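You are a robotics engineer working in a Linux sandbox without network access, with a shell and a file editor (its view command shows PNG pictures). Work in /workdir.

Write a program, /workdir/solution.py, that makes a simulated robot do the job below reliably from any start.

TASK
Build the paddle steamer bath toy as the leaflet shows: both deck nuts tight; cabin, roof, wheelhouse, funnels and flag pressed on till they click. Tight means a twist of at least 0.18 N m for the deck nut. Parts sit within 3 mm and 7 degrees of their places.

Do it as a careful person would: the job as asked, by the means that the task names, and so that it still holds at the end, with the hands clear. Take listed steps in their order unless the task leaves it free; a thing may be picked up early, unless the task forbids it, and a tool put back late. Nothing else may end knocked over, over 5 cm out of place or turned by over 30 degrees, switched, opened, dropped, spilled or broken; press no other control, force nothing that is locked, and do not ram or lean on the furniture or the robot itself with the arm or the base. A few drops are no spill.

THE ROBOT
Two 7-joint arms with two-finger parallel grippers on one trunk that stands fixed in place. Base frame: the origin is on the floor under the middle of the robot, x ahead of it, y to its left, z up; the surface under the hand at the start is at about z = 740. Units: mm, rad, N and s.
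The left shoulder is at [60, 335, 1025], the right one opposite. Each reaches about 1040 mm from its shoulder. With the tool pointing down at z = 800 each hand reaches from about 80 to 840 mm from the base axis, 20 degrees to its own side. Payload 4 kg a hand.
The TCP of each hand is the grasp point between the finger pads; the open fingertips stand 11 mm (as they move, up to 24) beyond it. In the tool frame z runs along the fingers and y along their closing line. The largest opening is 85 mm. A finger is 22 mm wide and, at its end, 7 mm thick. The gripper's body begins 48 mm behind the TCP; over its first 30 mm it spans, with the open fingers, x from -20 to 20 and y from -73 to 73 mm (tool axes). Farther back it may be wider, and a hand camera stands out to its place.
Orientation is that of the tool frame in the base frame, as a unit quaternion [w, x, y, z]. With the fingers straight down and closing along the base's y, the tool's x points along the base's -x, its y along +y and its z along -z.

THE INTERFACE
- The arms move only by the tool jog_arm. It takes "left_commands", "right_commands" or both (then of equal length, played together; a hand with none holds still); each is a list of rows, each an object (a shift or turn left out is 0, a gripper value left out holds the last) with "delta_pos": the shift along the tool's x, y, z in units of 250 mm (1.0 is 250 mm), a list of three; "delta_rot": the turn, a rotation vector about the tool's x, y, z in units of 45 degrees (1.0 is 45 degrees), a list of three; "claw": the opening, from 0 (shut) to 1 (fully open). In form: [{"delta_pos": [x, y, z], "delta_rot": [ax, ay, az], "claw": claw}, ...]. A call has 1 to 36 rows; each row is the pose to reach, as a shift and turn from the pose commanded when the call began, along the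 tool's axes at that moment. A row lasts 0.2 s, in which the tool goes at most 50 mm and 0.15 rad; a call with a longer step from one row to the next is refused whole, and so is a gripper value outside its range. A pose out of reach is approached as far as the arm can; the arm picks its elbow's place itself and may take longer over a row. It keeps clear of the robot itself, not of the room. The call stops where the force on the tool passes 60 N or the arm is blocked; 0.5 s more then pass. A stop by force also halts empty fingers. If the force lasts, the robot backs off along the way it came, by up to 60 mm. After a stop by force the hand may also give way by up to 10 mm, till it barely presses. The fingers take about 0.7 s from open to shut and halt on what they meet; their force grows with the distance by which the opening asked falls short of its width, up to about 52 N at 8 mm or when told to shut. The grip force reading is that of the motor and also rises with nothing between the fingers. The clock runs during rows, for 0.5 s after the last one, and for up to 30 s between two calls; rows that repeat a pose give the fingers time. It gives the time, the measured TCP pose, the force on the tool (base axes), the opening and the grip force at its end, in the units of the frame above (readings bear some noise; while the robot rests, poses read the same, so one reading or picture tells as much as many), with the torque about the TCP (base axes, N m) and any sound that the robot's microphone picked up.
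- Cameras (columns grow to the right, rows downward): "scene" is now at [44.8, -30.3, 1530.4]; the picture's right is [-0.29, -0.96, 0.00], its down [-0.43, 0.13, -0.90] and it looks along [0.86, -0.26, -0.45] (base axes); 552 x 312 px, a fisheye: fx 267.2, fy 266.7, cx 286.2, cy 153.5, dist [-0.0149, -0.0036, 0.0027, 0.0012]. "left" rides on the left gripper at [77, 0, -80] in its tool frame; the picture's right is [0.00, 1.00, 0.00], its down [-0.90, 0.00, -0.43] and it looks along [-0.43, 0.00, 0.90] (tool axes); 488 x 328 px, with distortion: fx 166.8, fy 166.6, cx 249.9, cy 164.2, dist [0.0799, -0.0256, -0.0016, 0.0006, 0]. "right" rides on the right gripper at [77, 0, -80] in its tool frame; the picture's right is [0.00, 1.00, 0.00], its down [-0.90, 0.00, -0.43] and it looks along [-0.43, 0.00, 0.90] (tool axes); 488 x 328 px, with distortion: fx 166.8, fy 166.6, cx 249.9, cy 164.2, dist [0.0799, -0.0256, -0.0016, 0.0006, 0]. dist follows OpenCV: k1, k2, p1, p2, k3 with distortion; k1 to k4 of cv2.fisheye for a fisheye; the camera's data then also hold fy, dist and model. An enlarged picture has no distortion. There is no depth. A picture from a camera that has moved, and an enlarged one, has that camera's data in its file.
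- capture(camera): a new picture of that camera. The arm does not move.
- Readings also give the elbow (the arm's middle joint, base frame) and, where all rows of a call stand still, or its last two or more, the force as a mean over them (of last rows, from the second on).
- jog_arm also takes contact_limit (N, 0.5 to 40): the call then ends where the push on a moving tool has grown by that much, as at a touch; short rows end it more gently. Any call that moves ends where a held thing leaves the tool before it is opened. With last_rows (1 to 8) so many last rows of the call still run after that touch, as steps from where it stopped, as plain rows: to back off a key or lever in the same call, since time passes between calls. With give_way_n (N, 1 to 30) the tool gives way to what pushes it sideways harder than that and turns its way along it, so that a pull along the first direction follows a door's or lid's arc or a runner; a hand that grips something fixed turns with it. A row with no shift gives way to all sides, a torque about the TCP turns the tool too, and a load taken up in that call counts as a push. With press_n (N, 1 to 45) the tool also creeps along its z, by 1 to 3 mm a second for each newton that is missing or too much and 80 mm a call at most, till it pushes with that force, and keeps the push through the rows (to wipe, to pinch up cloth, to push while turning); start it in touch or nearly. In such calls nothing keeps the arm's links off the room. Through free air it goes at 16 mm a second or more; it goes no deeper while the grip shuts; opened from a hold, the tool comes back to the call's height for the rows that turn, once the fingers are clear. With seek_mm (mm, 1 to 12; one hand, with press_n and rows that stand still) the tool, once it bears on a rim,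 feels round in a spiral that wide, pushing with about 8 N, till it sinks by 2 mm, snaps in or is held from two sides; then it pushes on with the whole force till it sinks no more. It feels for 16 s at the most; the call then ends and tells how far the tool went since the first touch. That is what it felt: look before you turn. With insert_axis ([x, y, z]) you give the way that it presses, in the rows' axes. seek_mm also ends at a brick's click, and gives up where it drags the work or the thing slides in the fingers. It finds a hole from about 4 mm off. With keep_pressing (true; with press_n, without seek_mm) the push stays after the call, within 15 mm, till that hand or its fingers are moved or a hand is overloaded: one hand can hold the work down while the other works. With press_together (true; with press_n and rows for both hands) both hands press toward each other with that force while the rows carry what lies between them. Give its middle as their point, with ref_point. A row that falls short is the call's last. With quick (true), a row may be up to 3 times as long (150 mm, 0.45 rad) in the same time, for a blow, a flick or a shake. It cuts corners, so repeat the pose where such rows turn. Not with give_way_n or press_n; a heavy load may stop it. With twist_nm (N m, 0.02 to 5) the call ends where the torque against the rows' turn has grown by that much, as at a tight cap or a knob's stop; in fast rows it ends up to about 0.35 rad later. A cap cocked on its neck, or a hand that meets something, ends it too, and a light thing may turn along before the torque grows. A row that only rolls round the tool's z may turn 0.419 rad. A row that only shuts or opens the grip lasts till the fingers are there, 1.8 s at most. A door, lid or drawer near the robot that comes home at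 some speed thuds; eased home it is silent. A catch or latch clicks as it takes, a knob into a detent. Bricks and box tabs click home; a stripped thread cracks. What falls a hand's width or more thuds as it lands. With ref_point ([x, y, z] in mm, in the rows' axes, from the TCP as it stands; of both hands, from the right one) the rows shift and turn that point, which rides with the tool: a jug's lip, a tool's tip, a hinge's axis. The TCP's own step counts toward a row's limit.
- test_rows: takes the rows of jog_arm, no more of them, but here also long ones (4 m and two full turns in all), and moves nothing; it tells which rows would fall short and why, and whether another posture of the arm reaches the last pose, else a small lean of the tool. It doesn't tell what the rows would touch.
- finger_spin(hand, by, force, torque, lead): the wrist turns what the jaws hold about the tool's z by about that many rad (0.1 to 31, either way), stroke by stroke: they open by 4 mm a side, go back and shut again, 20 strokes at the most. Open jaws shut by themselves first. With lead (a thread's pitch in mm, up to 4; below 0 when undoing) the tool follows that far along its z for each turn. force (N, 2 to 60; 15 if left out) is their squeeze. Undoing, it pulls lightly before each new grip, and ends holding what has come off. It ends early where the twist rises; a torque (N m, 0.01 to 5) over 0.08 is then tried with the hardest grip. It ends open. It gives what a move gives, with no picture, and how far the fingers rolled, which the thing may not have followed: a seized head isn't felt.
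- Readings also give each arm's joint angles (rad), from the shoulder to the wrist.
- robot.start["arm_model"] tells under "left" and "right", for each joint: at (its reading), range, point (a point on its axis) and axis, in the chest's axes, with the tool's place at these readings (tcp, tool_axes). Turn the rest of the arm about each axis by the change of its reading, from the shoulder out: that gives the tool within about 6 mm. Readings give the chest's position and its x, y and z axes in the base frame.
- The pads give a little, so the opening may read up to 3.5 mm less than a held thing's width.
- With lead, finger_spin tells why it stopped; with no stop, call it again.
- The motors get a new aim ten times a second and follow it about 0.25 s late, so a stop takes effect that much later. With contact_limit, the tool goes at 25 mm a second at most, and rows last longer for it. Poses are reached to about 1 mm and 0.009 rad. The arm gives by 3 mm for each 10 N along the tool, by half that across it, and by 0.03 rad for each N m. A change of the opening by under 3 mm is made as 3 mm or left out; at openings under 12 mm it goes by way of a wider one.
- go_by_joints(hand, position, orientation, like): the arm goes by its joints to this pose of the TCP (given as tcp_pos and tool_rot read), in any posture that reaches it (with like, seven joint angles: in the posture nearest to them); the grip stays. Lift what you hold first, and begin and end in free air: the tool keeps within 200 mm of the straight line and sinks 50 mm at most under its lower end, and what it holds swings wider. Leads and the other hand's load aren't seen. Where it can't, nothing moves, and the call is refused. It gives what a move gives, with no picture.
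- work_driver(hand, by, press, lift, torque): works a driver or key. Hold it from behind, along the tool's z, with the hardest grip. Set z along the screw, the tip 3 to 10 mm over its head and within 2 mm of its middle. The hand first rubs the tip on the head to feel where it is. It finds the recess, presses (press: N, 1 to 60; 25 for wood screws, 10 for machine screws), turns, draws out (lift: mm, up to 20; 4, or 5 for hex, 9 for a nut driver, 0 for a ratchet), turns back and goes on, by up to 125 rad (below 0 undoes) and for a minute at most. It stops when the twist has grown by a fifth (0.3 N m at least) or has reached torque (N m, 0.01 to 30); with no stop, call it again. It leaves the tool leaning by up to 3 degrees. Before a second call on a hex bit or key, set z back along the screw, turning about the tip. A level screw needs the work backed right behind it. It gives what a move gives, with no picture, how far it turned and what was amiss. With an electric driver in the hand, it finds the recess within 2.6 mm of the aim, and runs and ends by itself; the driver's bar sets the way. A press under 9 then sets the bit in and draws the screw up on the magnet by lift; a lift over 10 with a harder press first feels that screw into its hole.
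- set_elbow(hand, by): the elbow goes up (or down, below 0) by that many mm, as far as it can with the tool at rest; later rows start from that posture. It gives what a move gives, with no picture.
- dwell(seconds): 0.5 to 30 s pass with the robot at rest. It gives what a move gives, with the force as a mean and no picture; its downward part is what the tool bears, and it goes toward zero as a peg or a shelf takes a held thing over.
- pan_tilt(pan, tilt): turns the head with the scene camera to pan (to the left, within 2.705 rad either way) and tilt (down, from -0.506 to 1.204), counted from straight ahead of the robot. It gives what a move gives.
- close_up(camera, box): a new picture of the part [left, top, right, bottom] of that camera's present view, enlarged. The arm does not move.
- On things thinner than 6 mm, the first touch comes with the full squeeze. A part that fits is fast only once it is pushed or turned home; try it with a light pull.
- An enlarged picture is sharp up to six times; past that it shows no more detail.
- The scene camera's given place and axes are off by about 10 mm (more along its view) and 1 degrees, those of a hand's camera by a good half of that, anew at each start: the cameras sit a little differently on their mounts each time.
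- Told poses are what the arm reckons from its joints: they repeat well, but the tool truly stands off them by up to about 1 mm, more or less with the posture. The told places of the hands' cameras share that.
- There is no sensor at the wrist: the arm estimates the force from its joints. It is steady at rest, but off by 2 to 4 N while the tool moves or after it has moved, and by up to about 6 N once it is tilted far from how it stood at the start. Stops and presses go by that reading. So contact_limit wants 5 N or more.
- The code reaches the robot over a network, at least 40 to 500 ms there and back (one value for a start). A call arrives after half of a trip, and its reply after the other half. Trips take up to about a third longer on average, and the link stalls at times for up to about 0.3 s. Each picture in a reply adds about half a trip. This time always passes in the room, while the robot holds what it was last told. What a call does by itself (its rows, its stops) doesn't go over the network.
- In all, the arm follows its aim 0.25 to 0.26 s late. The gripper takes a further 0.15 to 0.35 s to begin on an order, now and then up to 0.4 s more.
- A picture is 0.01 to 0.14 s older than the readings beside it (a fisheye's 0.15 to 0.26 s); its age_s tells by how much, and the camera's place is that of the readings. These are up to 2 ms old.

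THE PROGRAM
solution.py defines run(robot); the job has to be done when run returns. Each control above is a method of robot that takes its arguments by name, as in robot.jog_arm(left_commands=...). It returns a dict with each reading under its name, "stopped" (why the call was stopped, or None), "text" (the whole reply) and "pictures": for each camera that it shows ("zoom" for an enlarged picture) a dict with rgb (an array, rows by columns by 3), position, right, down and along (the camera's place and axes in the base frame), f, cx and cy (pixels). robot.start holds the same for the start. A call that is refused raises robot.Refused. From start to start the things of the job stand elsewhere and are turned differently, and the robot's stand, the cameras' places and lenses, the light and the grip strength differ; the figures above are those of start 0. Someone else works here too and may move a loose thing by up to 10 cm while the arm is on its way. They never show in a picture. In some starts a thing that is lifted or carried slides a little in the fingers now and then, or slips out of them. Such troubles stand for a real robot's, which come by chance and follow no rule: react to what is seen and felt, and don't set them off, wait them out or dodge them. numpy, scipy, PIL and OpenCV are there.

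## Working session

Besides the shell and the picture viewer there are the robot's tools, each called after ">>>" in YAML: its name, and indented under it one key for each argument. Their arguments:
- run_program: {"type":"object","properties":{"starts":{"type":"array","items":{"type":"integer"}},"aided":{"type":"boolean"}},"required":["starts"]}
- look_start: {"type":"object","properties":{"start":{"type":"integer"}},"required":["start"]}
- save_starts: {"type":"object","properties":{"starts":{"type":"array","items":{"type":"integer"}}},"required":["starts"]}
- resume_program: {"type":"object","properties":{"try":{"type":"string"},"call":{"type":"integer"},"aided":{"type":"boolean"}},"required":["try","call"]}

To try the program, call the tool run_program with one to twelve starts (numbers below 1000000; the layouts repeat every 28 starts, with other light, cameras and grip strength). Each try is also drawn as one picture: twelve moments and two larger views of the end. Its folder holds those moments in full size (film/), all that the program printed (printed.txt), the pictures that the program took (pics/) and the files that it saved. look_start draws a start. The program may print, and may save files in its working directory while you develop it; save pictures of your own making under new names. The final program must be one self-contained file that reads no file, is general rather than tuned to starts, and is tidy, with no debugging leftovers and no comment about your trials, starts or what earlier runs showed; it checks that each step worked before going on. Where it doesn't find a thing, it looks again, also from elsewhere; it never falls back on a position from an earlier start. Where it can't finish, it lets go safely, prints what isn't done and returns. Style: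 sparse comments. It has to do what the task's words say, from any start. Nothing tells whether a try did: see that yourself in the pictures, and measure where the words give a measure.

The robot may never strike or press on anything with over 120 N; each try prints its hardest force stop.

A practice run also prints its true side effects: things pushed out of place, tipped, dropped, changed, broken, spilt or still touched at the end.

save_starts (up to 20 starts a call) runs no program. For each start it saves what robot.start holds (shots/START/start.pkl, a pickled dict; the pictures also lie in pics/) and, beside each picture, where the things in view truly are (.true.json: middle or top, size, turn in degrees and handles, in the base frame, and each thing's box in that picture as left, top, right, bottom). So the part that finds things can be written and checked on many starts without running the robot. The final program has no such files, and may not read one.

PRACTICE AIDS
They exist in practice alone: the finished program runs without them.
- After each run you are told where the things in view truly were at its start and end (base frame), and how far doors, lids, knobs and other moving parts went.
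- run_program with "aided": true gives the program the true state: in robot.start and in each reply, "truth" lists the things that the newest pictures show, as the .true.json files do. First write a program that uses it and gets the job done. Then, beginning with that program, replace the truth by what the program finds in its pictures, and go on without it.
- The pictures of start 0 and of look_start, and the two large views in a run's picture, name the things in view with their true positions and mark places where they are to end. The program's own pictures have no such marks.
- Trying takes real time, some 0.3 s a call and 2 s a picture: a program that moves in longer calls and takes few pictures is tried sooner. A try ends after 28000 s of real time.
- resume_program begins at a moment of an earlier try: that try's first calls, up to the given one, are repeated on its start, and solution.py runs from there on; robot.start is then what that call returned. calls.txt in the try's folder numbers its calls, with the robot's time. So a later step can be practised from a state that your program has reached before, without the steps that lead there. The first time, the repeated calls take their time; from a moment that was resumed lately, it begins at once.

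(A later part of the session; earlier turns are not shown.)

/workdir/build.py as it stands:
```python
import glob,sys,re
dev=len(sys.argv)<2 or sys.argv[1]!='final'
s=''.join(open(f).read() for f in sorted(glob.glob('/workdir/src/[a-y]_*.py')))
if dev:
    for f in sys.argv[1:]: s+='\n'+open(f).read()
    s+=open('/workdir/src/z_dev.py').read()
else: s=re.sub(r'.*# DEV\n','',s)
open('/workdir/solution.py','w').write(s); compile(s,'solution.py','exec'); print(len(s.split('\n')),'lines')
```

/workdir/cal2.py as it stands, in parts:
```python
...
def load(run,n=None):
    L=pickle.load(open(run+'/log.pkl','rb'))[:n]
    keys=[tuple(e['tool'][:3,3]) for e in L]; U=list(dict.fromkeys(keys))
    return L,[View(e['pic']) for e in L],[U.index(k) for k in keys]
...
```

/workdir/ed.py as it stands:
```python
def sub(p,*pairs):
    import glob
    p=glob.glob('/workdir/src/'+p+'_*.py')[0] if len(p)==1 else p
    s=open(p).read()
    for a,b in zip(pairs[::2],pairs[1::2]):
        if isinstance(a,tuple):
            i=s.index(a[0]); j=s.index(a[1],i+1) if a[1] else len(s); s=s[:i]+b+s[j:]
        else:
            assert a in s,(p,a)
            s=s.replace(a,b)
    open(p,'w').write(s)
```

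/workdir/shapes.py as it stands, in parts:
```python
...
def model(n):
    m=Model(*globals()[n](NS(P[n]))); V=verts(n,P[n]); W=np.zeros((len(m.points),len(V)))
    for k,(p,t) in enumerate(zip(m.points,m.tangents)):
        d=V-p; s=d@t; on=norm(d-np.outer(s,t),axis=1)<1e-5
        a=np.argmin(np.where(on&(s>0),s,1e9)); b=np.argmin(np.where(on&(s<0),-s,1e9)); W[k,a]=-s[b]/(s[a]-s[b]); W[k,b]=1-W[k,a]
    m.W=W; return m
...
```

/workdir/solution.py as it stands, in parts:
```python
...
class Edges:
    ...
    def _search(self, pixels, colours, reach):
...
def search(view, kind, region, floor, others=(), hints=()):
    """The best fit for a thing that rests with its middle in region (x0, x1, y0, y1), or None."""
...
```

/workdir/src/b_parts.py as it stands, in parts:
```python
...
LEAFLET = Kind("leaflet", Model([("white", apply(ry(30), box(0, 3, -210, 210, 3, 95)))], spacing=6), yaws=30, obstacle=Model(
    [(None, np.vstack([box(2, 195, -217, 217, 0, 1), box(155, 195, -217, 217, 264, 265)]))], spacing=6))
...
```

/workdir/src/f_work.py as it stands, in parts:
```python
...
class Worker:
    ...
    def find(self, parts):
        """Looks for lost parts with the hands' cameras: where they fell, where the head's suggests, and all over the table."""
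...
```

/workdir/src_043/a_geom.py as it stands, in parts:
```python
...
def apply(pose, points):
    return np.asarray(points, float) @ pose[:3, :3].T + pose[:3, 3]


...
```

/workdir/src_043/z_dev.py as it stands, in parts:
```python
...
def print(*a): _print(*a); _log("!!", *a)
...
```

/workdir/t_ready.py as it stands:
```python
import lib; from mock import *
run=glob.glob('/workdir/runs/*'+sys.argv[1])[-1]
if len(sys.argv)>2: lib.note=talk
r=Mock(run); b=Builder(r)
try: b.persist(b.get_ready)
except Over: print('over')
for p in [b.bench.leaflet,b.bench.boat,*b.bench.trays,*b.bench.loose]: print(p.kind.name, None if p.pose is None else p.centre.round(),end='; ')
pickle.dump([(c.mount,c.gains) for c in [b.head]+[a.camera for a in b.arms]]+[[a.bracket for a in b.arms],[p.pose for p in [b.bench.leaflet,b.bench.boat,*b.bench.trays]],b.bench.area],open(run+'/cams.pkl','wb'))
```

```bash
cd /workdir; python3 - <<'E'
from ed import sub
sub('z','def search(*a):\n    f = _search(*a)','def search(*a, **k):\n    f = _search(*a, **k)','TRIES = 4','TRIES = 6')
sub('f','self.find([part for part in [*bench.trays, *bench.loose] if part.pose is None])','self.find([*bench.trays, *bench.loose])',
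'''        if part.pose is None:
            self.find([part])
        if part.pose is None:
            raise''','''        self.find([part])
        if part.pose is None:
            raise''',
'''        """Looks for lost parts with the hands' cameras: where they fell, where the head's suggests, and all over the table."""''',
'''        """Looks for those of the parts that are lost: where they fell, where the head's camera suggests, and all over the table."""''')
sub('g','''        bench = self.bench
        berths = bench.berths(*self.arms)''','''        bench = self.bench
        self.find(bench.loose)
        berths = bench.berths(*self.arms)''')
E
sed -n '/    def take_stock/,/    def refine/p' src/f_work.py; python3 t_ready.py 427 v 2>&1 | tail -32 | cut -c1-400; python3 build.py; python3 -m pyflakes solution.py 2>&1 | head
```

```text
    def take_stock(self, view):
        bench = self.bench
        for part in [bench.leaflet, *bench.trays]:
            self.spot(view, part, FAINT_FIT)
        for part in bench.loose:
            if part.kind is MAST and bench.trays[0].pose is not None:
                part.pose = bench.trays[0].pose @ shift(*MAST_HOLDER, TRAY_FLOOR)
            if not self.spot(view, part, FAIR_FIT):
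                part.pose = None
        for part in bench.loose:
            if part.score < GOOD_FIT:
                part.pose = None
        self.find([*bench.trays, *bench.loose])

    def best_fit(self, view, part, region):
        bench = self.bench
        others = bench.things(part)
        if part in bench.loose and part.kind.paint == LEAFLET.paint:
            others.append((LEAFLET.obstacle, bench.leaflet.pose @ shift(-20)))
        task = view, part.kind, region, bench.floor if part in bench.loose else lambda _: bench.top, others
        fit = search(*task, [] if part.pose is None else [part.pose])
        # Glare and shade can take a pale paint out of its range.
        if part.kind.paint in ("white", "cream", "grey") and not (fit and fit.score > GOOD_FIT):
            return search(*task, [fit.pose] if fit else [], anywhere=True)
        return fit

    def spot(self, view, part, least, place=None, radius=None):
        """Looks for a part in a view, all over the table or within radius of a place."""
        bench = self.bench
        fit = self.best_fit(view, part, square(place, radius) if radius else bench.area)
        note("spot", part.kind.name, *([fit.score, fit.share, fit.pose] if fit else []))  # DEV
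        if not fit or fit.score * ramp(fit.share, 0, 0.5) < least:
            return False
        if part is bench.boat and part.pose is not None:
            bench.move_boat(fit.pose)
        part.pose, part.score = fit.pose if part.pose is None else part.kind.nearest(fit.pose, part.pose), fit.score
        return True

    def refit_others(self, view, part):
        bench = self.bench
        for other in [*bench.trays, *bench.loose]:
            if other is not part and other.pose is not None and view.shows(apply(other.pose, other.kind.model.points)).mean() > 0.08:
                fit = Fit(other.kind.model, other.pose, [view], (3, 3, 0.3, 0.1, 0.1, 2), 5, bench.things(other))
                if fit.score > 0.5 and (fit.share > 0.4 or other in bench.trays):
                    other.pose = fit.pose

    def search_around(self, arm, part, place, radius):
        """An enlarged view of the part if it lies within radius of the place. Otherwise it counts as lost."""
        view = arm.look(place[None], radius + part.kind.model.radius)
        self.refit_others(view, part)
        if self.spot(view, part, FAIR_FIT, place, radius):
            view = arm.look(part.corners, 30)
            if self.spot(view, part, FAIR_FIT, part.centre, 30):
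                return view
        part.pose = None
        return None

    def search_on_top(self, part, place, radius):
        """Looks from two sides for a part that may have fallen onto something, at about the height of the place."""
        views = [self.come_to_see(place, spin).look(place[None], radius + part.kind.model.radius) for spin in (50, -50)]
        fit = fit_fallen(self.bench, part, views, square(place, radius), place[2] + np.arange(-43, 55, 11))
        _fallen(self.bench, part, views, square(place, radius), fit)  # DEV
        if fit and fit.merit > FAIR_FIT:
            part.pose = fit.pose

    def come_to_see(self, place, spin=0):
        arm = min(self.arms, key=lambda arm: norm(place - arm.shoulder))
        self.travel(arm, self.clear_above(arm, self.vantage(arm, place, spin)))
        return arm

    def find(self, parts):
        """Looks for those of the parts that are lost: where they fell, where the head's camera suggests, and all over the table."""
        bench = self.bench
        for part in (part for part in parts if part.lost_at is not None):
            stations = [(np.r_[part.lost_at[:2], bench.top + 45], 70), (apply(bench.boat.pose, [8, 0, 45]), 150)]
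            if bench.boat.corners[:, 2].max() > bench.top + 100:
                stations.insert(1, (apply(bench.boat.pose, [-35, 0, 125]), 95))
            for place, radius in stations:
                if part.pose is None:
                    self.search_on_top(part, place, radius)
        parts = [part for part in parts if part.pose is None]
        if not parts:
            return
        view = self.head.view(self.panorama())
        fits = [(part, self.best_fit(view, part, bench.area)) for part in parts]
        stations = [([part], apply(fit.pose, part.kind.model.centre), 50) for part, fit in fits if fit]
        stations += [(parts, np.array([bench.area[0] + x, bench.area[2:].mean() + y, bench.top + 20]), 150)
                     for y in (-440, -220, 0, 220, 440) for x in (110, 340)]
        doubtful = []
        for wanted, place, radius in stations:
            for part in wanted:
                if part.pose is None and self.search_around(self.come_to_see(place), part, place, radius) and part.score < CLEAR_FIT:
                    doubtful.append((part.score, part, part.pose))
                    part.pose = None
        for _, part, pose in sorted(doubtful, key=lambda sighting: -sighting[0]):
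            if part.pose is None:
                part.pose = pose

    def inspect(self, arm, part):
        """Measures a part and what lies around it from close by."""
        view, place = arm.look(part.corners, 45), part.centre
        self.refit_others(view, part)
        if not self.spot(view, part, FAIR_FIT, place, 40):
            view = self.search_around(arm, part, place, 130)
            if not view:
                self.search_on_top(part, np.r_[place[:2], self.bench.top + 45], 70)
                raise Setback(f"the {part.kind.name} is not where it was")
        self.refine(part, [view])
        return view

    def refine(self, part, views):
  spot flag
  far off at 128 207
  spot ballast block
  far off at 131 207
  spot rudder
  far off at 132 207
  spot flag
  far off at 133 165
  spot ballast block 0.38 1.00 <465.5 121.9 769.7 h -175 85 151>
  far off at 136 166
  spot rudder
  far off at 137 166
  spot flag
  far off at 138 248
  spot ballast block 0.78 0.22 <708.5 233.2 757.1 h -180 1 174>
  far off at 143 261
  spot rudder
  far off at 148 245
  spot flag
  far off at 155 340
  spot ballast block
  far off at 156 340
  spot rudder
  far off at 157 340
  spot flag
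  far off at 160 400
  spot ballast block
  far off at 161 400
  spot rudder
  far off at 162 400
  spot flag
leaflet [893.  60. 781.]; hull [677.  32. 770.]; green tray [ 683. -312.  744.]; grey tray [682. 333. 744.]; paddle wheel axle [730. 276. 772.]; deck [680. 385. 754.]; cabin [ 791. -256.  762.]; cabin roof [ 707. -256.  754.]; ballast block None; wheelhouse [ 795. -368.  757.]; funnel [ 676. -366.  756.]; funnel [ 626. -209.  756.]; rudder None; mast [ 728. -397.  792.]; deck nut [ 582. -144.  748
2124 lines
python3.13: No module named pyflakes
```

```bash
cd /workdir; python3 -c "
from mock import *
print([int(apply(pickle.load(open(f,'rb'))[4][0],LEAFLET.model.centre)[0]) for f in sorted(glob.glob('runs/04*/cams.pkl'))])"; cp -r src src_044
```

```text
[891, 910, 897, 902, 910, 915, 913, 911, 907, 911, 906, 903, 911, 904, 943, 895, 903, 907, 905, 887, 905, 905, 930, 912, 908, 913, 904, 893]
```

>>> run_program:
  starts: [422,423,424,425,427,418,401,1013]

```text
start 422: the program ran to its end; ended at 1838 s after 867 calls; force stops 0; side effects: none; picture: runs/044_start422/film.png
truly, at the start (base frame, mm): steamer hull middle [678.0, 11.0, 770.0], turned -24.0 degrees; ballast block middle [594.0, 234.0, 757.0], turned -92.0 degrees; paddle wheel axle middle [742.0, 226.0, 773.0], turned -92.0 degrees; steamer deck middle [701.0, 339.0, 754.0], turned -2.0 degrees; steamer mast middle [725.0, -398.0, 793.0], turned -90.0 degrees; lookout basket middle [577.0, -344.0, 751.0], turned -90.0 degrees; steamer rudder middle [663.0, -408.0, 752.0], turned 174.0 degrees; deck nut middle [587.0, -214.0, 752.0], turned 163.0 degrees; deck nut middle [593.0, -290.0, 752.0], turned 50.0 degrees; steamer cabin middle [788.0, -258.0, 762.0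], turned -90.0 degrees; cabin roof middle [705.0, -258.0, 754.0], turned -90.0 degrees; steamer wheelhouse middle [876.0, -339.0, 753.0], turned 39.0 degrees; steamer funnel middle [701.0, -167.0, 751.0], turned -121.0 degrees; steamer funnel middle [618.0, -155.0, 751.0], turned -73.0 degrees; mast flag middle [652.0, -317.0, 748.0], turned -178.0 degrees; green toy tray middle [685.0, -310.0, 760.0], turned -90.0 degrees
truly, at the end (base frame, mm): steamer hull middle [609.0, 16.0, 770.0], turned -121.0 degrees; ballast block middle [625.0, 42.0, 758.0], turned -120.0 degrees; paddle wheel axle middle [598.0, -3.0, 773.0], turned -121.0 degrees; steamer deck middle [613.0, 23.0, 792.0], turned -121.0 degrees; steamer mast middle [671.0, 119.0, 836.0], turned -67.0 degrees; lookout basket middle [671.0, 118.0, 854.0], turned -78.0 degrees; steamer rudder middle [532.0, -116.0, 771.0], turned -119.0 degrees; deck nut middle [650.0, 84.0, 795.0], turned 103.0 degrees; deck nut middle [561.0, -65.0, 795.0], turned 62.0 degrees; steamer cabin middle [606.0, 10.0, 805.0], turned -121.0 degrees; cabin roof middle [606.0, 10.0, 828.0], turned -121.0 degrees; steamer wheelhouse middle [623.0, 38.0, 841.0], turned 60.0 degrees; steamer funnel middle [588.0, -20.0, 850.0], turned 179.0 degrees; steamer funnel middle [605.0, 8.0, 850.0], turned 134.0 degrees; mast flag middle [666.0, 110.0, 880.0], turned -122.0 degrees
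The steamer is built.

start 423: the program ran to its end; ended at 1485 s after 575 calls; force stops 0; side effects: steamer flag on the floor; picture: runs/044_start423/film.png
truly, at the start (base frame, mm): steamer hull middle [698.0, 144.0, 770.0], turned -56.0 degrees; ballast block middle [577.0, 367.0, 757.0], turned -90.0 degrees; paddle wheel axle middle [713.0, 394.0, 773.0], turned -89.0 degrees; steamer deck middle [665.0, 505.0, 754.0], turned 1.0 degrees; steamer mast middle [725.0, -298.0, 793.0], turned -90.0 degrees; lookout basket middle [630.0, -53.0, 747.0], turned 115.0 degrees; steamer rudder middle [560.0, -294.0, 751.0], turned 58.0 degrees; deck nut middle [577.0, -128.0, 752.0], turned -90.0 degrees; deck nut middle [582.0, -207.0, 752.0], turned 93.0 degrees; steamer cabin middle [775.0, -220.0, 762.0], turned 84.0 degrees; cabin roof middle [705.0, -158.0, 754.0], turned -90.0 degrees; steamer wheelhouse middle [979.0, -176.0, 753.0], turned 46.0 degrees; steamer funnel middle [722.0, -59.0, 751.0], turned 108.0 degrees; steamer funnel middle [631.0, -253.0, 755.0], turned -146.0 degrees; mast flag middle [678.0, -252.0, 748.0], turned -19.0 degrees; grey toy tray middle [667.0, 454.0, 745.0], turned -89.0 degrees
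truly, at the end (base frame, mm): steamer hull middle [546.0, 190.0, 770.0], turned -106.0 degrees; ballast block middle [554.0, 219.0, 758.0], turned -106.0 degrees; paddle wheel axle middle [540.0, 168.0, 773.0], turned -106.0 degrees; steamer deck middle [548.0, 198.0, 792.0], turned -106.0 degrees; steamer mast middle [598.0, -31.0, 826.0], turned -137.0 degrees; lookout basket middle [716.0, 120.0, 747.0], turned -120.0 degrees; steamer rudder middle [697.0, -143.0, 745.0], turned -8.0 degrees; deck nut middle [520.0, 99.0, 795.0], turned 142.0 degrees; deck nut middle [567.0, 267.0, 795.0], turned 10.0 degrees; steamer cabin middle [544.0, 183.0, 805.0], turned -106.0 degrees; cabin roof middle [544.0, 183.0, 828.0], turned -106.0 degrees; steamer wheelhouse middle [553.0, 215.0, 841.0], turned 74.0 degrees; steamer funnel middle [780.0, -127.0, 751.0], turned -173.0 degrees; steamer funnel middle [640.0, -254.0, 751.0], turned -146.0 degrees; mast flag middle [1612.0, -1146.0, 4.0], turned -106.0 degrees
Trying again: the fingers missed the wheelhouse
Trying again: the right arm stopped in row 24 (right hand): the held thing left the tool; the commanded pose is now the measured one
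Trying again: the boat is not where it was
Trying again: the left arm has met something
Trying again: the left arm has met something
Trying again: the fingers met something above the boat
Stopped: the boat is not where it was. Not done: funnel, funnel, mast, lookout basket, flag, rudder, last check of the catches.

start 424: the program ran to its end; ended at 1590 s after 798 calls; force stops 0; side effects: none; picture: runs/044_start424/film.png
truly, at the start (base frame, mm): steamer hull middle [683.0, -6.0, 770.0], turned 39.0 degrees; ballast block middle [610.0, 209.0, 757.0], turned 174.0 degrees; paddle wheel axle middle [733.0, 235.0, 773.0], turned -93.0 degrees; steamer deck middle [693.0, 349.0, 754.0], turned -3.0 degrees; steamer mast middle [725.0, -448.0, 793.0], turned -90.0 degrees; lookout basket middle [694.0, -448.0, 751.0], turned -93.0 degrees; steamer rudder middle [575.0, -407.0, 750.0], turned 40.0 degrees; deck nut middle [584.0, -193.0, 748.0], turned 115.0 degrees; deck nut middle [566.0, -304.0, 752.0], turned -171.0 degrees; steamer cabin middle [788.0, -308.0, 762.0], turned -90.0 degrees; cabin roof middle [705.0, -308.0, 754.0], turned -90.0 degrees; steamer wheelhouse middle [874.0, -327.0, 753.0], turned -33.0 degrees; steamer funnel middle [635.0, -278.0, 766.0], turned -90.0 degrees; steamer funnel middle [719.0, -399.0, 755.0], turned -172.0 degrees; mast flag middle [676.0, -395.0, 748.0], turned -153.0 degrees; grey toy tray middle [691.0, 297.0, 745.0], turned -93.0 degrees
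truly, at the end (base frame, mm): steamer hull middle [634.0, -10.0, 770.0], turned -79.0 degrees; ballast block middle [627.0, 20.0, 758.0], turned -79.0 degrees; paddle wheel axle middle [638.0, -33.0, 773.0], turned -79.0 degrees; steamer deck middle [632.0, -3.0, 792.0], turned -78.0 degrees; steamer mast middle [610.0, 107.0, 836.0], turned -122.0 degrees; lookout basket middle [611.0, 106.0, 854.0], turned -34.0 degrees; steamer rudder middle [663.0, -160.0, 771.0], turned -79.0 degrees; deck nut middle [652.0, -103.0, 795.0], turned -114.0 degrees; deck nut middle [618.0, 68.0, 795.0], turned -104.0 degrees; steamer cabin middle [635.0, -18.0, 805.0], turned 102.0 degrees; cabin roof middle [635.0, -18.0, 828.0], turned -79.0 degrees; steamer wheelhouse middle [629.0, 15.0, 841.0], turned 101.0 degrees; steamer funnel middle [636.0, -20.0, 850.0], turned -78.0 degrees; steamer funnel middle [642.0, -51.0, 850.0], turned -170.0 degrees; mast flag middle [612.0, 97.0, 880.0], turned -78.0 degrees
The steamer is built.

start 425: the program ran to its end; ended at 1849 s after 962 calls; force stops 0; side effects: none; picture: runs/044_start425/film.png
truly, at the start (base frame, mm): steamer hull middle [680.0, 125.0, 770.0], turned 33.0 degrees; ballast block middle [600.0, 371.0, 757.0], turned -86.0 degrees; paddle wheel axle middle [748.0, 380.0, 773.0], turned -86.0 degrees; steamer deck middle [694.0, 489.0, 754.0], turned 4.0 degrees; steamer mast middle [725.0, -298.0, 793.0], turned -90.0 degrees; lookout basket middle [577.0, -244.0, 751.0], turned -90.0 degrees; steamer rudder middle [679.0, -287.0, 749.0], turned -132.0 degrees; deck nut middle [595.0, -44.0, 748.0], turned -94.0 degrees; deck nut middle [776.0, -298.0, 752.0], turned 81.0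 degrees; steamer cabin middle [788.0, -158.0, 762.0], turned -90.0 degrees; cabin roof middle [705.0, -158.0, 754.0], turned -90.0 degrees; steamer wheelhouse middle [866.0, -224.0, 753.0], turned -7.0 degrees; steamer funnel middle [619.0, -254.0, 755.0], turned -103.0 degrees; steamer funnel middle [735.0, -240.0, 755.0], turned -62.0 degrees; mast flag middle [687.0, -85.0, 750.0], turned -98.0 degrees; green toy tray middle [685.0, -210.0, 760.0], turned -90.0 degrees
truly, at the end (base frame, mm): steamer hull middle [607.0, 150.0, 770.0], turned -123.0 degrees; ballast block middle [624.0, 176.0, 758.0], turned -123.0 degrees; paddle wheel axle middle [595.0, 131.0, 773.0], turned -123.0 degrees; steamer deck middle [612.0, 156.0, 792.0], turned -123.0 degrees; steamer mast middle [672.0, 251.0, 836.0], turned -147.0 degrees; lookout basket middle [672.0, 250.0, 854.0], turned -98.0 degrees; steamer rudder middle [525.0, 22.0, 771.0], turned -122.0 degrees; deck nut middle [556.0, 71.0, 795.0], turned 117.0 degrees; deck nut middle [650.0, 217.0, 795.0], turned 4.0 degrees; steamer cabin middle [604.0, 144.0, 805.0], turned 57.0 degrees; cabin roof middle [604.0, 144.0, 828.0], turned -123.0 degrees; steamer wheelhouse middle [621.0, 171.0, 841.0], turned 58.0 degrees; steamer funnel middle [585.0, 115.0, 850.0], turned -154.0 degrees; steamer funnel middle [602.0, 142.0, 850.0], turned 147.0 degrees; mast flag middle [667.0, 242.0, 880.0], turned -123.0 degrees
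Trying again: the right arm stopped in row 7 (right hand): the held thing left the tool; the commanded pose is now the measured one
Trying again: the right arm stopped in row 7 (right hand): the held thing left the tool; the commanded pose is now the measured one
The steamer is built.

start 427: the program ran to its end; ended at 1898 s after 940 calls; force stops 0; side effects: none; picture: runs/044_start427/film.png
truly, at the start (base frame, mm): steamer hull middle [676.0, 31.0, 770.0], turned 178.0 degrees; ballast block middle [583.0, 174.0, 753.0], turned 72.0 degrees; paddle wheel axle middle [728.0, 278.0, 773.0], turned -87.0 degrees; steamer deck middle [676.0, 387.0, 754.0], turned 3.0 degrees; steamer mast middle [725.0, -398.0, 793.0], turned -90.0 degrees; lookout basket middle [590.0, -311.0, 751.0], turned 160.0 degrees; steamer rudder middle [598.0, -396.0, 771.0], turned 0.0 degrees; deck nut middle [577.0, -228.0, 752.0], turned -90.0 degrees; deck nut middle [582.0, -145.0, 748.0], turned 34.0 degrees; steamer cabin middle [788.0, -258.0, 762.0], turned -90.0 degrees; cabin roof middle [705.0, -258.0, 754.0], turned -90.0 degrees; steamer wheelhouse middle [793.0, -370.0, 757.0], turned -90.0 degrees; steamer funnel middle [674.0, -368.0, 755.0], turned 65.0 degrees; steamer funnel middle [625.0, -207.0, 755.0], turned 88.0 degrees; mast flag middle [642.0, -152.0, 744.0], turned 89.0 degrees
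truly, at the end (base frame, mm): steamer hull middle [624.0, 36.0, 770.0], turned -124.0 degrees; ballast block middle [641.0, 61.0, 758.0], turned 56.0 degrees; paddle wheel axle middle [612.0, 17.0, 773.0], turned -124.0 degrees; steamer deck middle [629.0, 42.0, 792.0], turned -124.0 degrees; steamer mast middle [692.0, 134.0, 836.0], turned 15.0 degrees; lookout basket middle [693.0, 134.0, 854.0], turned -110.0 degrees; steamer rudder middle [539.0, -91.0, 771.0], turned -124.0 degrees; deck nut middle [669.0, 102.0, 795.0], turned -115.0 degrees; deck nut middle [572.0, -42.0, 795.0], turned -14.0 degrees; steamer cabin middle [621.0, 29.0, 805.0], turned -124.0 degrees; cabin roof middle [621.0, 29.0, 828.0], turned -124.0 degrees; steamer wheelhouse middle [639.0, 57.0, 841.0], turned 56.0 degrees; steamer funnel middle [620.0, 28.0, 850.0], turned 177.0 degrees; steamer funnel middle [602.0, 1.0, 850.0], turned -169.0 degrees; mast flag middle [687.0, 126.0, 880.0], turned -125.0 degrees
The steamer is built.

start 418: the program ran to its end; ended at 1854 s after 858 calls; force stops 0; side effects: none; picture: runs/044_start418/film.png
truly, at the start (base frame, mm): steamer hull middle [680.0, 4.0, 770.0], turned -8.0 degrees; ballast block middle [575.0, 154.0, 753.0], turned -100.0 degrees; paddle wheel axle middle [743.0, 282.0, 773.0], turned -87.0 degrees; steamer deck middle [691.0, 391.0, 754.0], turned 3.0 degrees; steamer mast middle [724.0, -389.0, 793.0], turned -94.0 degrees; lookout basket middle [580.0, -326.0, 751.0], turned -94.0 degrees; steamer rudder middle [598.0, -379.0, 771.0], turned -4.0 degrees; deck nut middle [587.0, -210.0, 752.0], turned -94.0 degrees; deck nut middle [584.0, -268.0, 752.0], turned -94.0 degrees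; steamer cabin middle [796.0, -253.0, 762.0], turned -94.0 degrees; cabin roof middle [713.0, -248.0, 754.0], turned -94.0 degrees; steamer wheelhouse middle [857.0, -379.0, 753.0], turned -36.0 degrees; steamer funnel middle [706.0, -339.0, 755.0], turned -159.0 degrees; steamer funnel middle [632.0, -209.0, 755.0], turned -126.0 degrees; mast flag middle [661.0, -325.0, 748.0], turned 56.0 degrees; green toy tray middle [690.0, -299.0, 760.0], turned -94.0 degrees
truly, at the end (base frame, mm): steamer hull middle [612.0, -17.0, 770.0], turned -122.0 degrees; ballast block middle [628.0, 9.0, 758.0], turned -121.0 degrees; paddle wheel axle middle [601.0, -36.0, 773.0], turned -122.0 degrees; steamer deck middle [616.0, -12.0, 792.0], turned -122.0 degrees; steamer mast middle [676.0, 83.0, 836.0], turned -47.0 degrees; lookout basket middle [676.0, 83.0, 854.0], turned -45.0 degrees; steamer rudder middle [531.0, -146.0, 771.0], turned -123.0 degrees; deck nut middle [654.0, 50.0, 795.0], turned -80.0 degrees; deck nut middle [562.0, -97.0, 795.0], turned 161.0 degrees; steamer cabin middle [608.0, -24.0, 805.0], turned -122.0 degrees; cabin roof middle [608.0, -24.0, 828.0], turned -122.0 degrees; steamer wheelhouse middle [626.0, 4.0, 841.0], turned 58.0 degrees; steamer funnel middle [607.0, -26.0, 850.0], turned 178.0 degrees; steamer funnel middle [590.0, -53.0, 850.0], turned -167.0 degrees; mast flag middle [671.0, 75.0, 880.0], turned -123.0 degrees
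Trying again: the fingers met something above the wheelhouse
Trying again: the fingers missed the wheelhouse
The steamer is built.

start 401: the program ran to its end; ended at 1668 s after 806 calls; force stops 0; side effects: none; picture: runs/044_start401/film.png
truly, at the start (base frame, mm): steamer hull middle [694.0, -88.0, 770.0], turned 172.0 degrees; ballast block middle [612.0, 232.0, 757.0], turned 101.0 degrees; paddle wheel axle middle [694.0, 192.0, 771.0], turned -176.0 degrees; steamer deck middle [681.0, 331.0, 754.0], turned 3.0 degrees; steamer mast middle [725.0, -448.0, 793.0], turned -90.0 degrees; lookout basket middle [566.0, -409.0, 751.0], turned -168.0 degrees; steamer rudder middle [598.0, -446.0, 771.0], turned 0.0 degrees; deck nut middle [595.0, -296.0, 752.0], turned 88.0 degrees; deck nut middle [669.0, -440.0, 752.0], turned 164.0 degrees; steamer cabin middle [883.0, -316.0, 758.0], turned 97.0 degrees; cabin roof middle [705.0, -308.0, 754.0], turned -90.0 degrees; steamer wheelhouse middle [804.0, -395.0, 757.0], turned -123.0 degrees; steamer funnel middle [703.0, -214.0, 751.0], turned -114.0 degrees; steamer funnel middle [733.0, -400.0, 755.0], turned 119.0 degrees; mast flag middle [653.0, -320.0, 748.0], turned -100.0 degrees; green toy tray middle [685.0, -360.0, 760.0], turned -90.0 degrees
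truly, at the end (base frame, mm): steamer hull middle [601.0, -38.0, 770.0], turned -91.0 degrees; ballast block middle [601.0, -7.0, 758.0], turned 89.0 degrees; paddle wheel axle middle [600.0, -60.0, 773.0], turned -91.0 degrees; steamer deck middle [601.0, -30.0, 792.0], turned -91.0 degrees; steamer mast middle [603.0, 82.0, 836.0], turned -66.0 degrees; lookout basket middle [603.0, 82.0, 854.0], turned -102.0 degrees; steamer rudder middle [598.0, -190.0, 771.0], turned -92.0 degrees; deck nut middle [599.0, -132.0, 795.0], turned -1.0 degrees; deck nut middle [602.0, 42.0, 795.0], turned 45.0 degrees; steamer cabin middle [601.0, -45.0, 805.0], turned 89.0 degrees; cabin roof middle [601.0, -45.0, 828.0], turned -91.0 degrees; steamer wheelhouse middle [602.0, -12.0, 841.0], turned -91.0 degrees; steamer funnel middle [601.0, -47.0, 850.0], turned -167.0 degrees; steamer funnel middle [600.0, -79.0, 850.0], turned -165.0 degrees; mast flag middle [603.0, 72.0, 880.0], turned -91.0 degrees
The steamer is built.

start 1013: the program ran to its end; ended at 1841 s after 882 calls; force stops 0; side effects: none; picture: runs/044_start1013/film.png
truly, at the start (base frame, mm): steamer hull middle [680.0, 125.0, 770.0], turned 33.0 degrees; ballast block middle [600.0, 371.0, 757.0], turned -86.0 degrees; paddle wheel axle middle [748.0, 380.0, 773.0], turned -86.0 degrees; steamer deck middle [694.0, 489.0, 754.0], turned 4.0 degrees; steamer mast middle [725.0, -298.0, 793.0], turned -90.0 degrees; lookout basket middle [577.0, -244.0, 751.0], turned -90.0 degrees; steamer rudder middle [679.0, -287.0, 749.0], turned -132.0 degrees; deck nut middle [595.0, -44.0, 748.0], turned -94.0 degrees; deck nut middle [776.0, -298.0, 752.0], turned 81.0 degrees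; steamer cabin middle [788.0, -158.0, 762.0], turned -90.0 degrees; cabin roof middle [705.0, -158.0, 754.0], turned -90.0 degrees; steamer wheelhouse middle [866.0, -224.0, 753.0], turned -7.0 degrees; steamer funnel middle [619.0, -254.0, 755.0], turned -103.0 degrees; steamer funnel middle [735.0, -240.0, 755.0], turned -62.0 degrees; mast flag middle [687.0, -85.0, 750.0], turned -98.0 degrees; green toy tray middle [685.0, -210.0, 760.0], turned -90.0 degrees
truly, at the end (base frame, mm): steamer hull middle [607.0, 156.0, 770.0], turned -124.0 degrees; ballast block middle [624.0, 181.0, 758.0], turned -124.0 degrees; paddle wheel axle middle [594.0, 138.0, 773.0], turned 56.0 degrees; steamer deck middle [612.0, 162.0, 792.0], turned -124.0 degrees; steamer mast middle [675.0, 254.0, 836.0], turned -163.0 degrees; lookout basket middle [675.0, 254.0, 854.0], turned -146.0 degrees; steamer rudder middle [521.0, 30.0, 771.0], turned -124.0 degrees; deck nut middle [554.0, 78.0, 795.0], turned 112.0 degrees; deck nut middle [652.0, 222.0, 795.0], turned 3.0 degrees; steamer cabin middle [603.0, 149.0, 805.0], turned -124.0 degrees; cabin roof middle [603.0, 149.0, 828.0], turned -124.0 degrees; steamer wheelhouse middle [622.0, 177.0, 841.0], turned 56.0 degrees; steamer funnel middle [584.0, 121.0, 850.0], turned -169.0 degrees; steamer funnel middle [602.0, 148.0, 850.0], turned 146.0 degrees; mast flag middle [669.0, 246.0, 880.0], turned -124.0 degrees
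The steamer is built.
```

```bash
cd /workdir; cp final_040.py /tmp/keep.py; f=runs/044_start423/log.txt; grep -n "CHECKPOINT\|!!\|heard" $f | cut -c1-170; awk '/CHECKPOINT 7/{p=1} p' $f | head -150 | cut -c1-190
```

```text
40:CHECKPOINT -1 call 33 t 85.0
60:CHECKPOINT 0 call 51 t 138.1
105:CHECKPOINT 1 call 82 t 187.4
145:CHECKPOINT 2 call 110 t 241.5
190:CHECKPOINT 3 call 142 t 297.9
295:CHECKPOINT 4 call 232 t 615.5
403:CHECKPOINT 5 call 327 t 942.6
454:  c363 jog r press_n=20 579.5 112.6 817.8 F -1 -3 20 o 51.8 53 heard: snap
464:CHECKPOINT 6 call 370 t 1025.3
512:  c406 jog r press_n=32 579.7 112.9 861.4 F -2 -1 33 o 0.0 43 heard: snap
522:CHECKPOINT 7 call 414 t 1105.5
535:!! Trying again: the fingers missed the wheelhouse
599:  c469 jog l press_n=20 589.9 143.8 878.2 F -3 2 21 o 0.0 43 heard: snap
608:CHECKPOINT 8 call 476 t 1227.3
628:!! Trying again: the right arm stopped in row 24 (right hand): the held thing left the tool; the commanded pose is now the measured one
630:  c494 jog r 596.8 -6.8 973.1 F 0 -0 0 o 22.7 53 heard: thud
631:  c496 jog r 630.3 -239.5 912.5 F -1 1 -1 o 22.7 53 heard: thud, thud
658:!! Trying again: the boat is not where it was
680:!! Trying again: the left arm has met something
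693:!! Trying again: the left arm has met something
707:!! Trying again: the fingers met something above the boat
736:!! Stopped: the boat is not where it was. Not done: funnel, funnel, mast, lookout basket, flag, rudder, last check of the catches.
CHECKPOINT 7 call 414 t 1105.5
#243 ACTION bring wheelhouse 1105.5
#243 plan wheelhouse right False 8.68 39 53 53 [968.9 -183.5 763.4 0.45 -0.75 0.00 31.2] [618.8 -462.1 763.5 0.84 -0.23 0.00 75.0]
  c416 jog r 968.3 -183.8 813.6 F -3 1 -1 o 85.1 0 
#244 spot wheelhouse 0.87 1.00 <978.5 -176.7 740.1 h 46.2 0.2 -33.6>
#246 refine wheelhouse 0.93 <978.9 -176.5 740.3 h 46.2 0.3 -133.5> 0.87 <978.4 -176.5 740.6 h 46.3 0.8 -56.0>
#246 plan wheelhouse right False 8.30 39 53 53 [968.0 -183.1 763.7 0.46 -0.75 0.00 31.1] [618.8 -462.1 763.5 0.84 -0.23 0.00 75.0]
  c418 jog r 968.3 -183.9 813.5 F -3 1 -1 o 53.1 0 
  c419 jog r 968.6 -182.5 798.6 F -1 -1 0 o 53.1 0 
  c420 jog r contact=7 968.9 -182.3 761.1 F -4 -1 2 o 53.1 0 
#248 refine wheelhouse 0.81 <979.1 -176.6 740.8 h 46.1 0.5 -133.7> 0.88 <979.5 -176.6 741.3 h 46.0 2.1 -152.9>
  c422 jog r 970.0 -183.8 763.1 F -1 -1 3 o 32.0 53 
#248 off <1.6 0.1 -2.0 r 0.1 0.1 0.1>
!! Trying again: the fingers missed the wheelhouse
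  c423 jog r 969.5 -181.5 762.6 F -2 2 3 o 38.1 0 
  c424 jog r 968.7 -182.5 808.1 F -3 -2 -2 o 38.1 0 
  c425 jog r 968.8 -182.5 808.2 F -3 -2 -2 o 85.1 0 
#248 ACTION bring wheelhouse 1132.9
#248 plan wheelhouse right False 9.36 39 53 53 [966.8 -184.0 761.9 0.55 -0.90 0.00 31.0] [618.3 -463.7 761.2 1.01 -0.27 0.00 75.0]
  c426 jog r 966.8 -183.9 812.2 F -3 -0 -1 o 85.1 0 
#250 spot wheelhouse 0.83 1.00 <981.5 -177.4 741.1 h 30.2 1.0 14.4>
#252 refine wheelhouse 0.78 <981.7 -177.4 740.9 h 30.2 0.2 29.0> 0.82 <981.5 -177.4 741.1 h 30.2 0.9 14.3>
#252 plan wheelhouse right True 8.15 32 46 46 [970.5 -183.9 764.9 0.44 -0.75 0.00 30.2] [585.6 132.0 852.5 0.83 -0.26 0.00 72.9]
  c428 jog r 966.9 -183.8 812.3 F -3 0 -1 o 46.1 0 
  c429 jog r 971.2 -183.9 799.7 F -2 -0 -1 o 46.4 0 
  c430 jog r contact=7 970.9 -183.7 761.9 F -6 1 2 o 46.4 0 
#254 refine wheelhouse 0.74 <981.7 -177.4 741.0 h 30.0 0.2 40.0> 0.75 <981.6 -177.6 741.1 h 30.0 0.8 45.6>
  c432 jog r 971.5 -184.3 763.1 F -3 -2 4 o 32.0 53 
#254 off <1.9 -0.3 -1.7 r -0.0 -0.2 -0.0>
  c433 jog r 971.3 -184.1 809.3 F -2 -1 -0 o 32.0 53 
  c435 jog r 596.6 123.4 886.2 F -1 -2 -0 o 32.0 53 
  c436 jog r 585.5 133.1 887.7 F -2 -2 -2 o 32.0 53 
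#255 sight 0.79 0.39 [0.17 0.34 0.28 0.11 -0.01 -0.00 0.07] <584.3 127.5 740.3 h -107.1 0.1 -94.3>
  c438 jog r 585.5 133.0 887.7 F -2 -2 -1 o 32.0 52 
#256 hold 0.66 0.72 <-0.4 0.4 0.9 r -0.0 -0.2 0.2>
#257 boat 0.70 0.24 [0.03 -0.17 -0.02 -0.01 -0.01 -0.01 0.10]
#258 host 0.72 0.34 [-0.00 0.03 0.00 0.00 -0.00 -0.24 0.11]
#258 error [0.39 -1.25 -26.1] 1.31
  c441 jog r 585.6 131.5 861.8 F -2 -1 -2 o 32.0 53 
#259 hold 0.92 0.72 <-0.1 -0.0 1.1 r -0.0 2.5 0.0>
#260 boat 0.75 0.23 [0.01 0.09 -0.06 -0.02 -0.02 0.04 0.33]
#261 host 0.68 0.21 [-0.05 -0.06 0.00 0.00 -0.00 -0.08 0.48]
#261 error [0.04 -0.33 0.14] 0.62
  c444 jog r 586.5 131.6 862.6 F -1 -2 -3 o 32.0 52 
#262 hold 0.92 0.71 <-0.2 -0.0 0.1 r -0.0 0.7 0.1>
#263 boat 0.74 0.25 [0.19 0.10 -0.04 -0.01 -0.02 0.05 0.31]
#264 host 0.68 0.23 [-0.07 -0.08 0.00 0.00 -0.00 -0.01 0.53]
#264 error [-0.65 0.15 -0.04] 0.70
  c447 jog r 585.4 132.1 862.8 F -3 -2 -2 o 32.0 52 
#265 hold 0.92 0.71 <0.0 -0.0 -0.0 r -0.0 0.2 0.0>
#266 boat 0.72 0.25 [-0.13 -0.13 -0.01 -0.01 -0.02 0.02 0.28]
#267 host 0.68 0.23 [-0.01 -0.08 0.00 0.00 -0.00 -0.01 0.48]
#267 error [0.30 -0.21 0.08] 0.37
  c450 jog r 585.6 131.9 862.3 F -2 -1 -1 o 32.0 53 
#268 hold 0.92 0.71 <0.0 0.0 -0.1 r 0.0 0.1 -0.0>
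#269 boat 0.73 0.26 [0.23 0.19 -0.01 -0.01 -0.02 0.00 0.33]
#270 host 0.66 0.24 [-0.04 -0.08 0.00 0.00 -0.00 -0.03 0.49]
#270 error [-0.08 0.08 0.38] 0.11
  c453 jog r contact=8 586.3 132.3 853.4 F -2 -2 4 o 32.0 53 
#270 LEFT wheelhouse 1.72
  c454 jog r 586.2 132.2 853.7 F -3 -2 -1 o 46.1 0 
  c455 jog r 585.9 132.0 900.3 F -2 -0 -2 o 46.1 0 
  c456 jog r 585.9 132.0 900.2 F -2 -0 -2 o 84.8 0 
#271 sight 0.86 0.70 [-0.66 -1.18 0.41 0.06 0.08 -0.09 0.13] <583.9 126.4 740.4 h -107.1 0.1 -33.7>
#272 boat 0.85 0.55 [0.12 -0.17 -0.05 -0.02 0.04 -0.08 0.10]
#273 host 0.88 0.81 [-0.02 -0.02 0.02 0.00 -0.01 -0.09 0.20]
#274 RESULT wheelhouse 0.90 1.00 <-0.0 -0.2 2.2 r -0.0 0.2 0.7>
#274 ACTION press_home wheelhouse 1188.9
#274 plan spot to press on left True 0.01 0 14 14 [589.8 143.3 888.5 -0.00 0.00 -0.00 0.00] [589.8 143.3 888.5 -0.00 0.00 -0.00 0.00]
  c461 jog r 293.0 -591.4 956.6 F -1 1 -2 o 84.8 0 
  c463 jog l 589.6 142.6 938.3 F -0 0 -2 o 85.1 0 
#275 sight 0.61 0.95 [0.01 -0.12 0.42 -0.12 -0.00 0.19 0.01] <584.1 125.9 740.4 h -107.0 0.1 92.4>
#275 plan spot to press on left True -0.39 0 14 14 [589.6 143.4 888.5 -0.00 0.00 -0.00 -0.00] [589.6 143.4 888.5 -0.00 0.00 -0.00 -0.00]
  c465 jog l 589.6 142.6 938.4 F -0 0 -2 o 0.0 38 
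  c466 jog l 590.2 143.5 922.5 F -1 -0 -2 o 0.0 38 
  c467 jog l contact=7 590.7 143.4 887.0 F -0 1 0 o 0.0 38 
  c468 jog l contact=6 590.2 143.4 879.7 F -1 0 1 o 0.0 43 TOUCH
  c469 jog l press_n=20 589.9 143.8 878.2 F -3 2 21 o 0.0 43 heard: snap
  c470 jog l 590.1 143.6 878.4 F -1 1 1 o 0.0 43 
  c471 jog l 590.1 143.6 878.4 F -1 1 1 o 0.0 43 
  c472 jog l 590.1 143.5 927.4 F -0 0 -0 o 0.0 38 
  c473 jog l 590.1 143.5 927.2 F -0 0 -0 o 85.1 0 
#276 sight 0.63 0.95 [-0.09 -0.10 0.40 -0.11 0.01 -0.00 0.02] <584.0 125.8 740.4 h -107.0 0.1 84.6>
#277 boat 0.54 0.72 [-0.11 -0.12 0.01 0.01 0.00 -0.01 0.14]
#278 host 0.76 0.82 [-0.17 -0.41 -0.01 0.01 0.00 0.12 -0.74]
#279 RESULT wheelhouse 0.70 0.95 <-0.4 -0.1 -0.7 r 0.2 0.7 0.6>
CHECKPOINT 8 call 476 t 1227.3
#279 ACTION bring funnel 1227.3
#279 plan funnel right False 10.27 44 58 58 [631.1 -253.7 766.0 0.00 0.00 0.00 34.7] [622.0 -150.0 768.1 0.00 -0.00 0.00 -10.26]
  c478 jog l 290.0 589.8 959.1 F -1 -0 0 o 85.1 0 
  c480 jog r 630.9 -253.8 815.7 F -1 0 -0 o 85.1 0 
#282 spot funnel 0.84 0.96 <650.6 -270.2 755.9 h 135.4 89.6 123.5>
#284 refine funnel 0.82 <650.7 -270.2 755.9 h 132.6 90.0 123.8> 0.83 <650.6 -270.2 755.8 h -170.0 89.7 123.6>
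#284 plan funnel right True 2.94 24 38 38 [630.7 -240.4 772.4 -0.14 -0.10 -0.00 123.8] [582.6 93.7 864.6 1.36 0.31 0.00 103.0]
  c483 jog r 631.0 -240.2 822.1 F -2 1 -2 o 85.1 0 
#289 spot funnel 0.72 0.98 <649.9 -269.5 756.3 h 25.3 90.1 123.6>
#291 refine funnel 0.72 <649.9 -269.5 756.3 h -34.9 90.0 123.6> 0.71 <649.8 -269.3 756.6 h 33.7 90.0 123.6>
#291 plan funnel right True 2.94 24 38 38 [630.0 -239.6 772.7 -0.15 -0.10 -0.00 123.6] [582.6 93.7 864.6 1.36 0.31 0.00 103.0]
  c485 jog r 631.0 -240.2 822.0 F -2 0 -2 o 38.4 0 
  c486 jog r 630.3 -238.1 807.9 F -1 -1 -2 o 38.4 0 
  c487 jog r contact=7 630.3 -239.2 772.7 F -0 3 -2 o 38.4 0 
#293 refine funnel 0.67 <650.0 -269.3 756.5 h -48.9 90.1 123.6> 0.66 <650.0 -269.4 756.5 h 31.3 90.2 123.7>
  c489 jog r 630.7 -238.9 773.2 F 2 2 -2 o 27.5 53 
#293 off <0.3 0.5 0.3 r -0.2 -0.2 0.0>
  c490 jog r 630.6 -238.6 822.7 F -1 -1 -5 o 27.5 53 
  c492 jog r 597.0 -6.4 922.0 F -1 -2 -4 o 27.2 53 stopped in row 24 (right hand): the held thing left the tool; the commanded pose is now the measured one
!! Trying again: the right arm stopped in row 24 (right hand): the held thing left the tool; the commanded pose is now the measured one
  c493 jog r 597.0 -6.0 921.6 F -1 -1 -2 o 27.2 53 
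  c494 jog r 596.8 -6.8 973.1 F 0 -0 0 o 22.7 53 heard: thud
  c496 jog r 630.3 -239.5 912.5 F -1 1 -1 o 22.7 53 heard: thud, thud
  c497 jog r contact=8 629.9 -240.0 822.7 F -0 1 -0 o 22.4 53 
  c498 jog r 629.8 -239.2 823.1 F -0 1 -0 o 22.4 52 
#294 hold 0.78 0.70 <-0.6 0.4 -3.3 r 0.1 -0.1 0.4>
  c500 jog r 629.7 -239.0 808.0 F -1 0 -2 o 22.4 52 
  c501 jog r contact=6 630.0 -239.5 767.4 F -0 -1 0 o 22.4 53 
  c502 jog r 630.1 -239.5 767.4 F 0 -1 0 o 38.4 0 
  c503 jog r 629.8 -239.9 817.1 F -1 0 -2 o 38.4 0 
  c504 jog r 629.8 -239.9 817.0 F -1 0 -2 o 85.1 0 
#294 ACTION bring funnel 1312.0
#294 plan funnel right True 3.25 24 38 38 [628.7 -236.8 769.6 -0.30 -0.20 -0.00 123.5] [582.5 94.4 867.4 1.19 0.28 0.00 103.0]
  c505 jog r 628.2 -236.8 819.9 F -2 -1 -2 o 85.1 0 
#298 spot funnel 0.72 0.97 <650.8 -266.5 753.8 h 90.9 89.3 124.0>
#300 refine funnel 0.70 <650.9 -266.7 753.8 h 121.7 89.8 124.0> 0.71 <651.6 -267.8 752.5 h 41.4 89.9 124.0>
#300 plan funnel right True 2.92 24 38 38 [627.8 -232.5 768.4 -0.43 -0.29 -0.00 124.0] [582.2 95.6 870.0 1.02 0.24 0.00 103.0]
  c507 jog r 628.2 -236.8 819.7 F -2 -1 -3 o 37.8 0 
  c508 jog r 629.5 -231.6 802.8 F 1 -1 -2 o 37.8 0 
  c509 jog r contact=7 629.0 -231.5 764.7 F -1 0 3 o 37.8 0 
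#302 refine funnel 0.73 <651.8 -268.2 752.0 h -54.7 90.1 124.0> 0.72 <651.9 -268.2 752.0 h 26.0 90.1 124.0>
  c511 jog r 629.6 -230.8 765.9 F -1 2 4 o 23.7 53 
#302 off <-1.8 -0.5 -0.1 r -0.1 -0.1 -0.1>
  c512 jog r 629.3 -231.8 813.1 F -1 0 -3 o 23.7 52 
  c514 jog r 580.0 96.2 911.7 F -1 -1 -2 o 23.7 53 
#303 sight 0.03 0.39 [-0.67 -1.74 -0.03 -0.01 -0.00 -1.04 -0.02] <583.3 124.0 740.0 h -108.0 0.0 95.0>
#306 spot boat 0.32 0.55 <573.0 174.1 739.6 h -107.5 0.2 -163.3>
#307 sight 0.33 0.55 [0.09 -0.43 -0.09 -0.05 0.02 -0.06 0.17] <572.9 173.6 739.9 h -107.6 0.0 66.1>
#310 spot boat 0.33 0.55 <573.2 174.4 739.4 h -107.4 0.3 -170.3>
!! Trying again: the boat is not where it was
  c519 jog r 580.0 96.2 911.8 F -1 -0 -2 o 23.7 52 
  c520 jog r 580.4 96.5 962.2 F -1 -0 -2 o 23.7 52 
  c522 jog r 627.4 -234.3 906.2 F -1 2 -3 o 23.7 53 
  c523 jog r contact=8 628.9 -233.9 815.9 F -0 0 -2 o 23.7 53 
  c524 jog r 628.6 -233.8 816.9 F -2 -1 -4 o 23.7 53 
#311 hold 0.85 0.80 <0.9 0.4 0.5 r 0.1 -2.0 0.1>
  c526 jog r 627.9 -234.4 804.3 F -2 0 -2 o 23.7 53 
  c527 jog r contact=6 628.4 -234.3 766.2 F -2 -1 3 o 23.7 52 
  c528 jog r 628.2 -234.3 766.2 F -0 -1 -2 o 38.4 0 
  c529 jog r 628.4 -234.5 813.6 F -1 0 -4 o 38.4 0 
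  c530 jog r 628.3 -234.5 813.3 F -1 0 -4 o 85.1 0 
#311 plan boat left True 0.04 52 66.0 66 [568.3 160.0 816.4 0.00 -0.01 0.00 72.6] [577.1 111.7 816.7 -0.00 0.00 0.00 75.0]
  c532 jog r 289.8 -590.5 959.1 F -0 2 -4 o 85.1 0 
```

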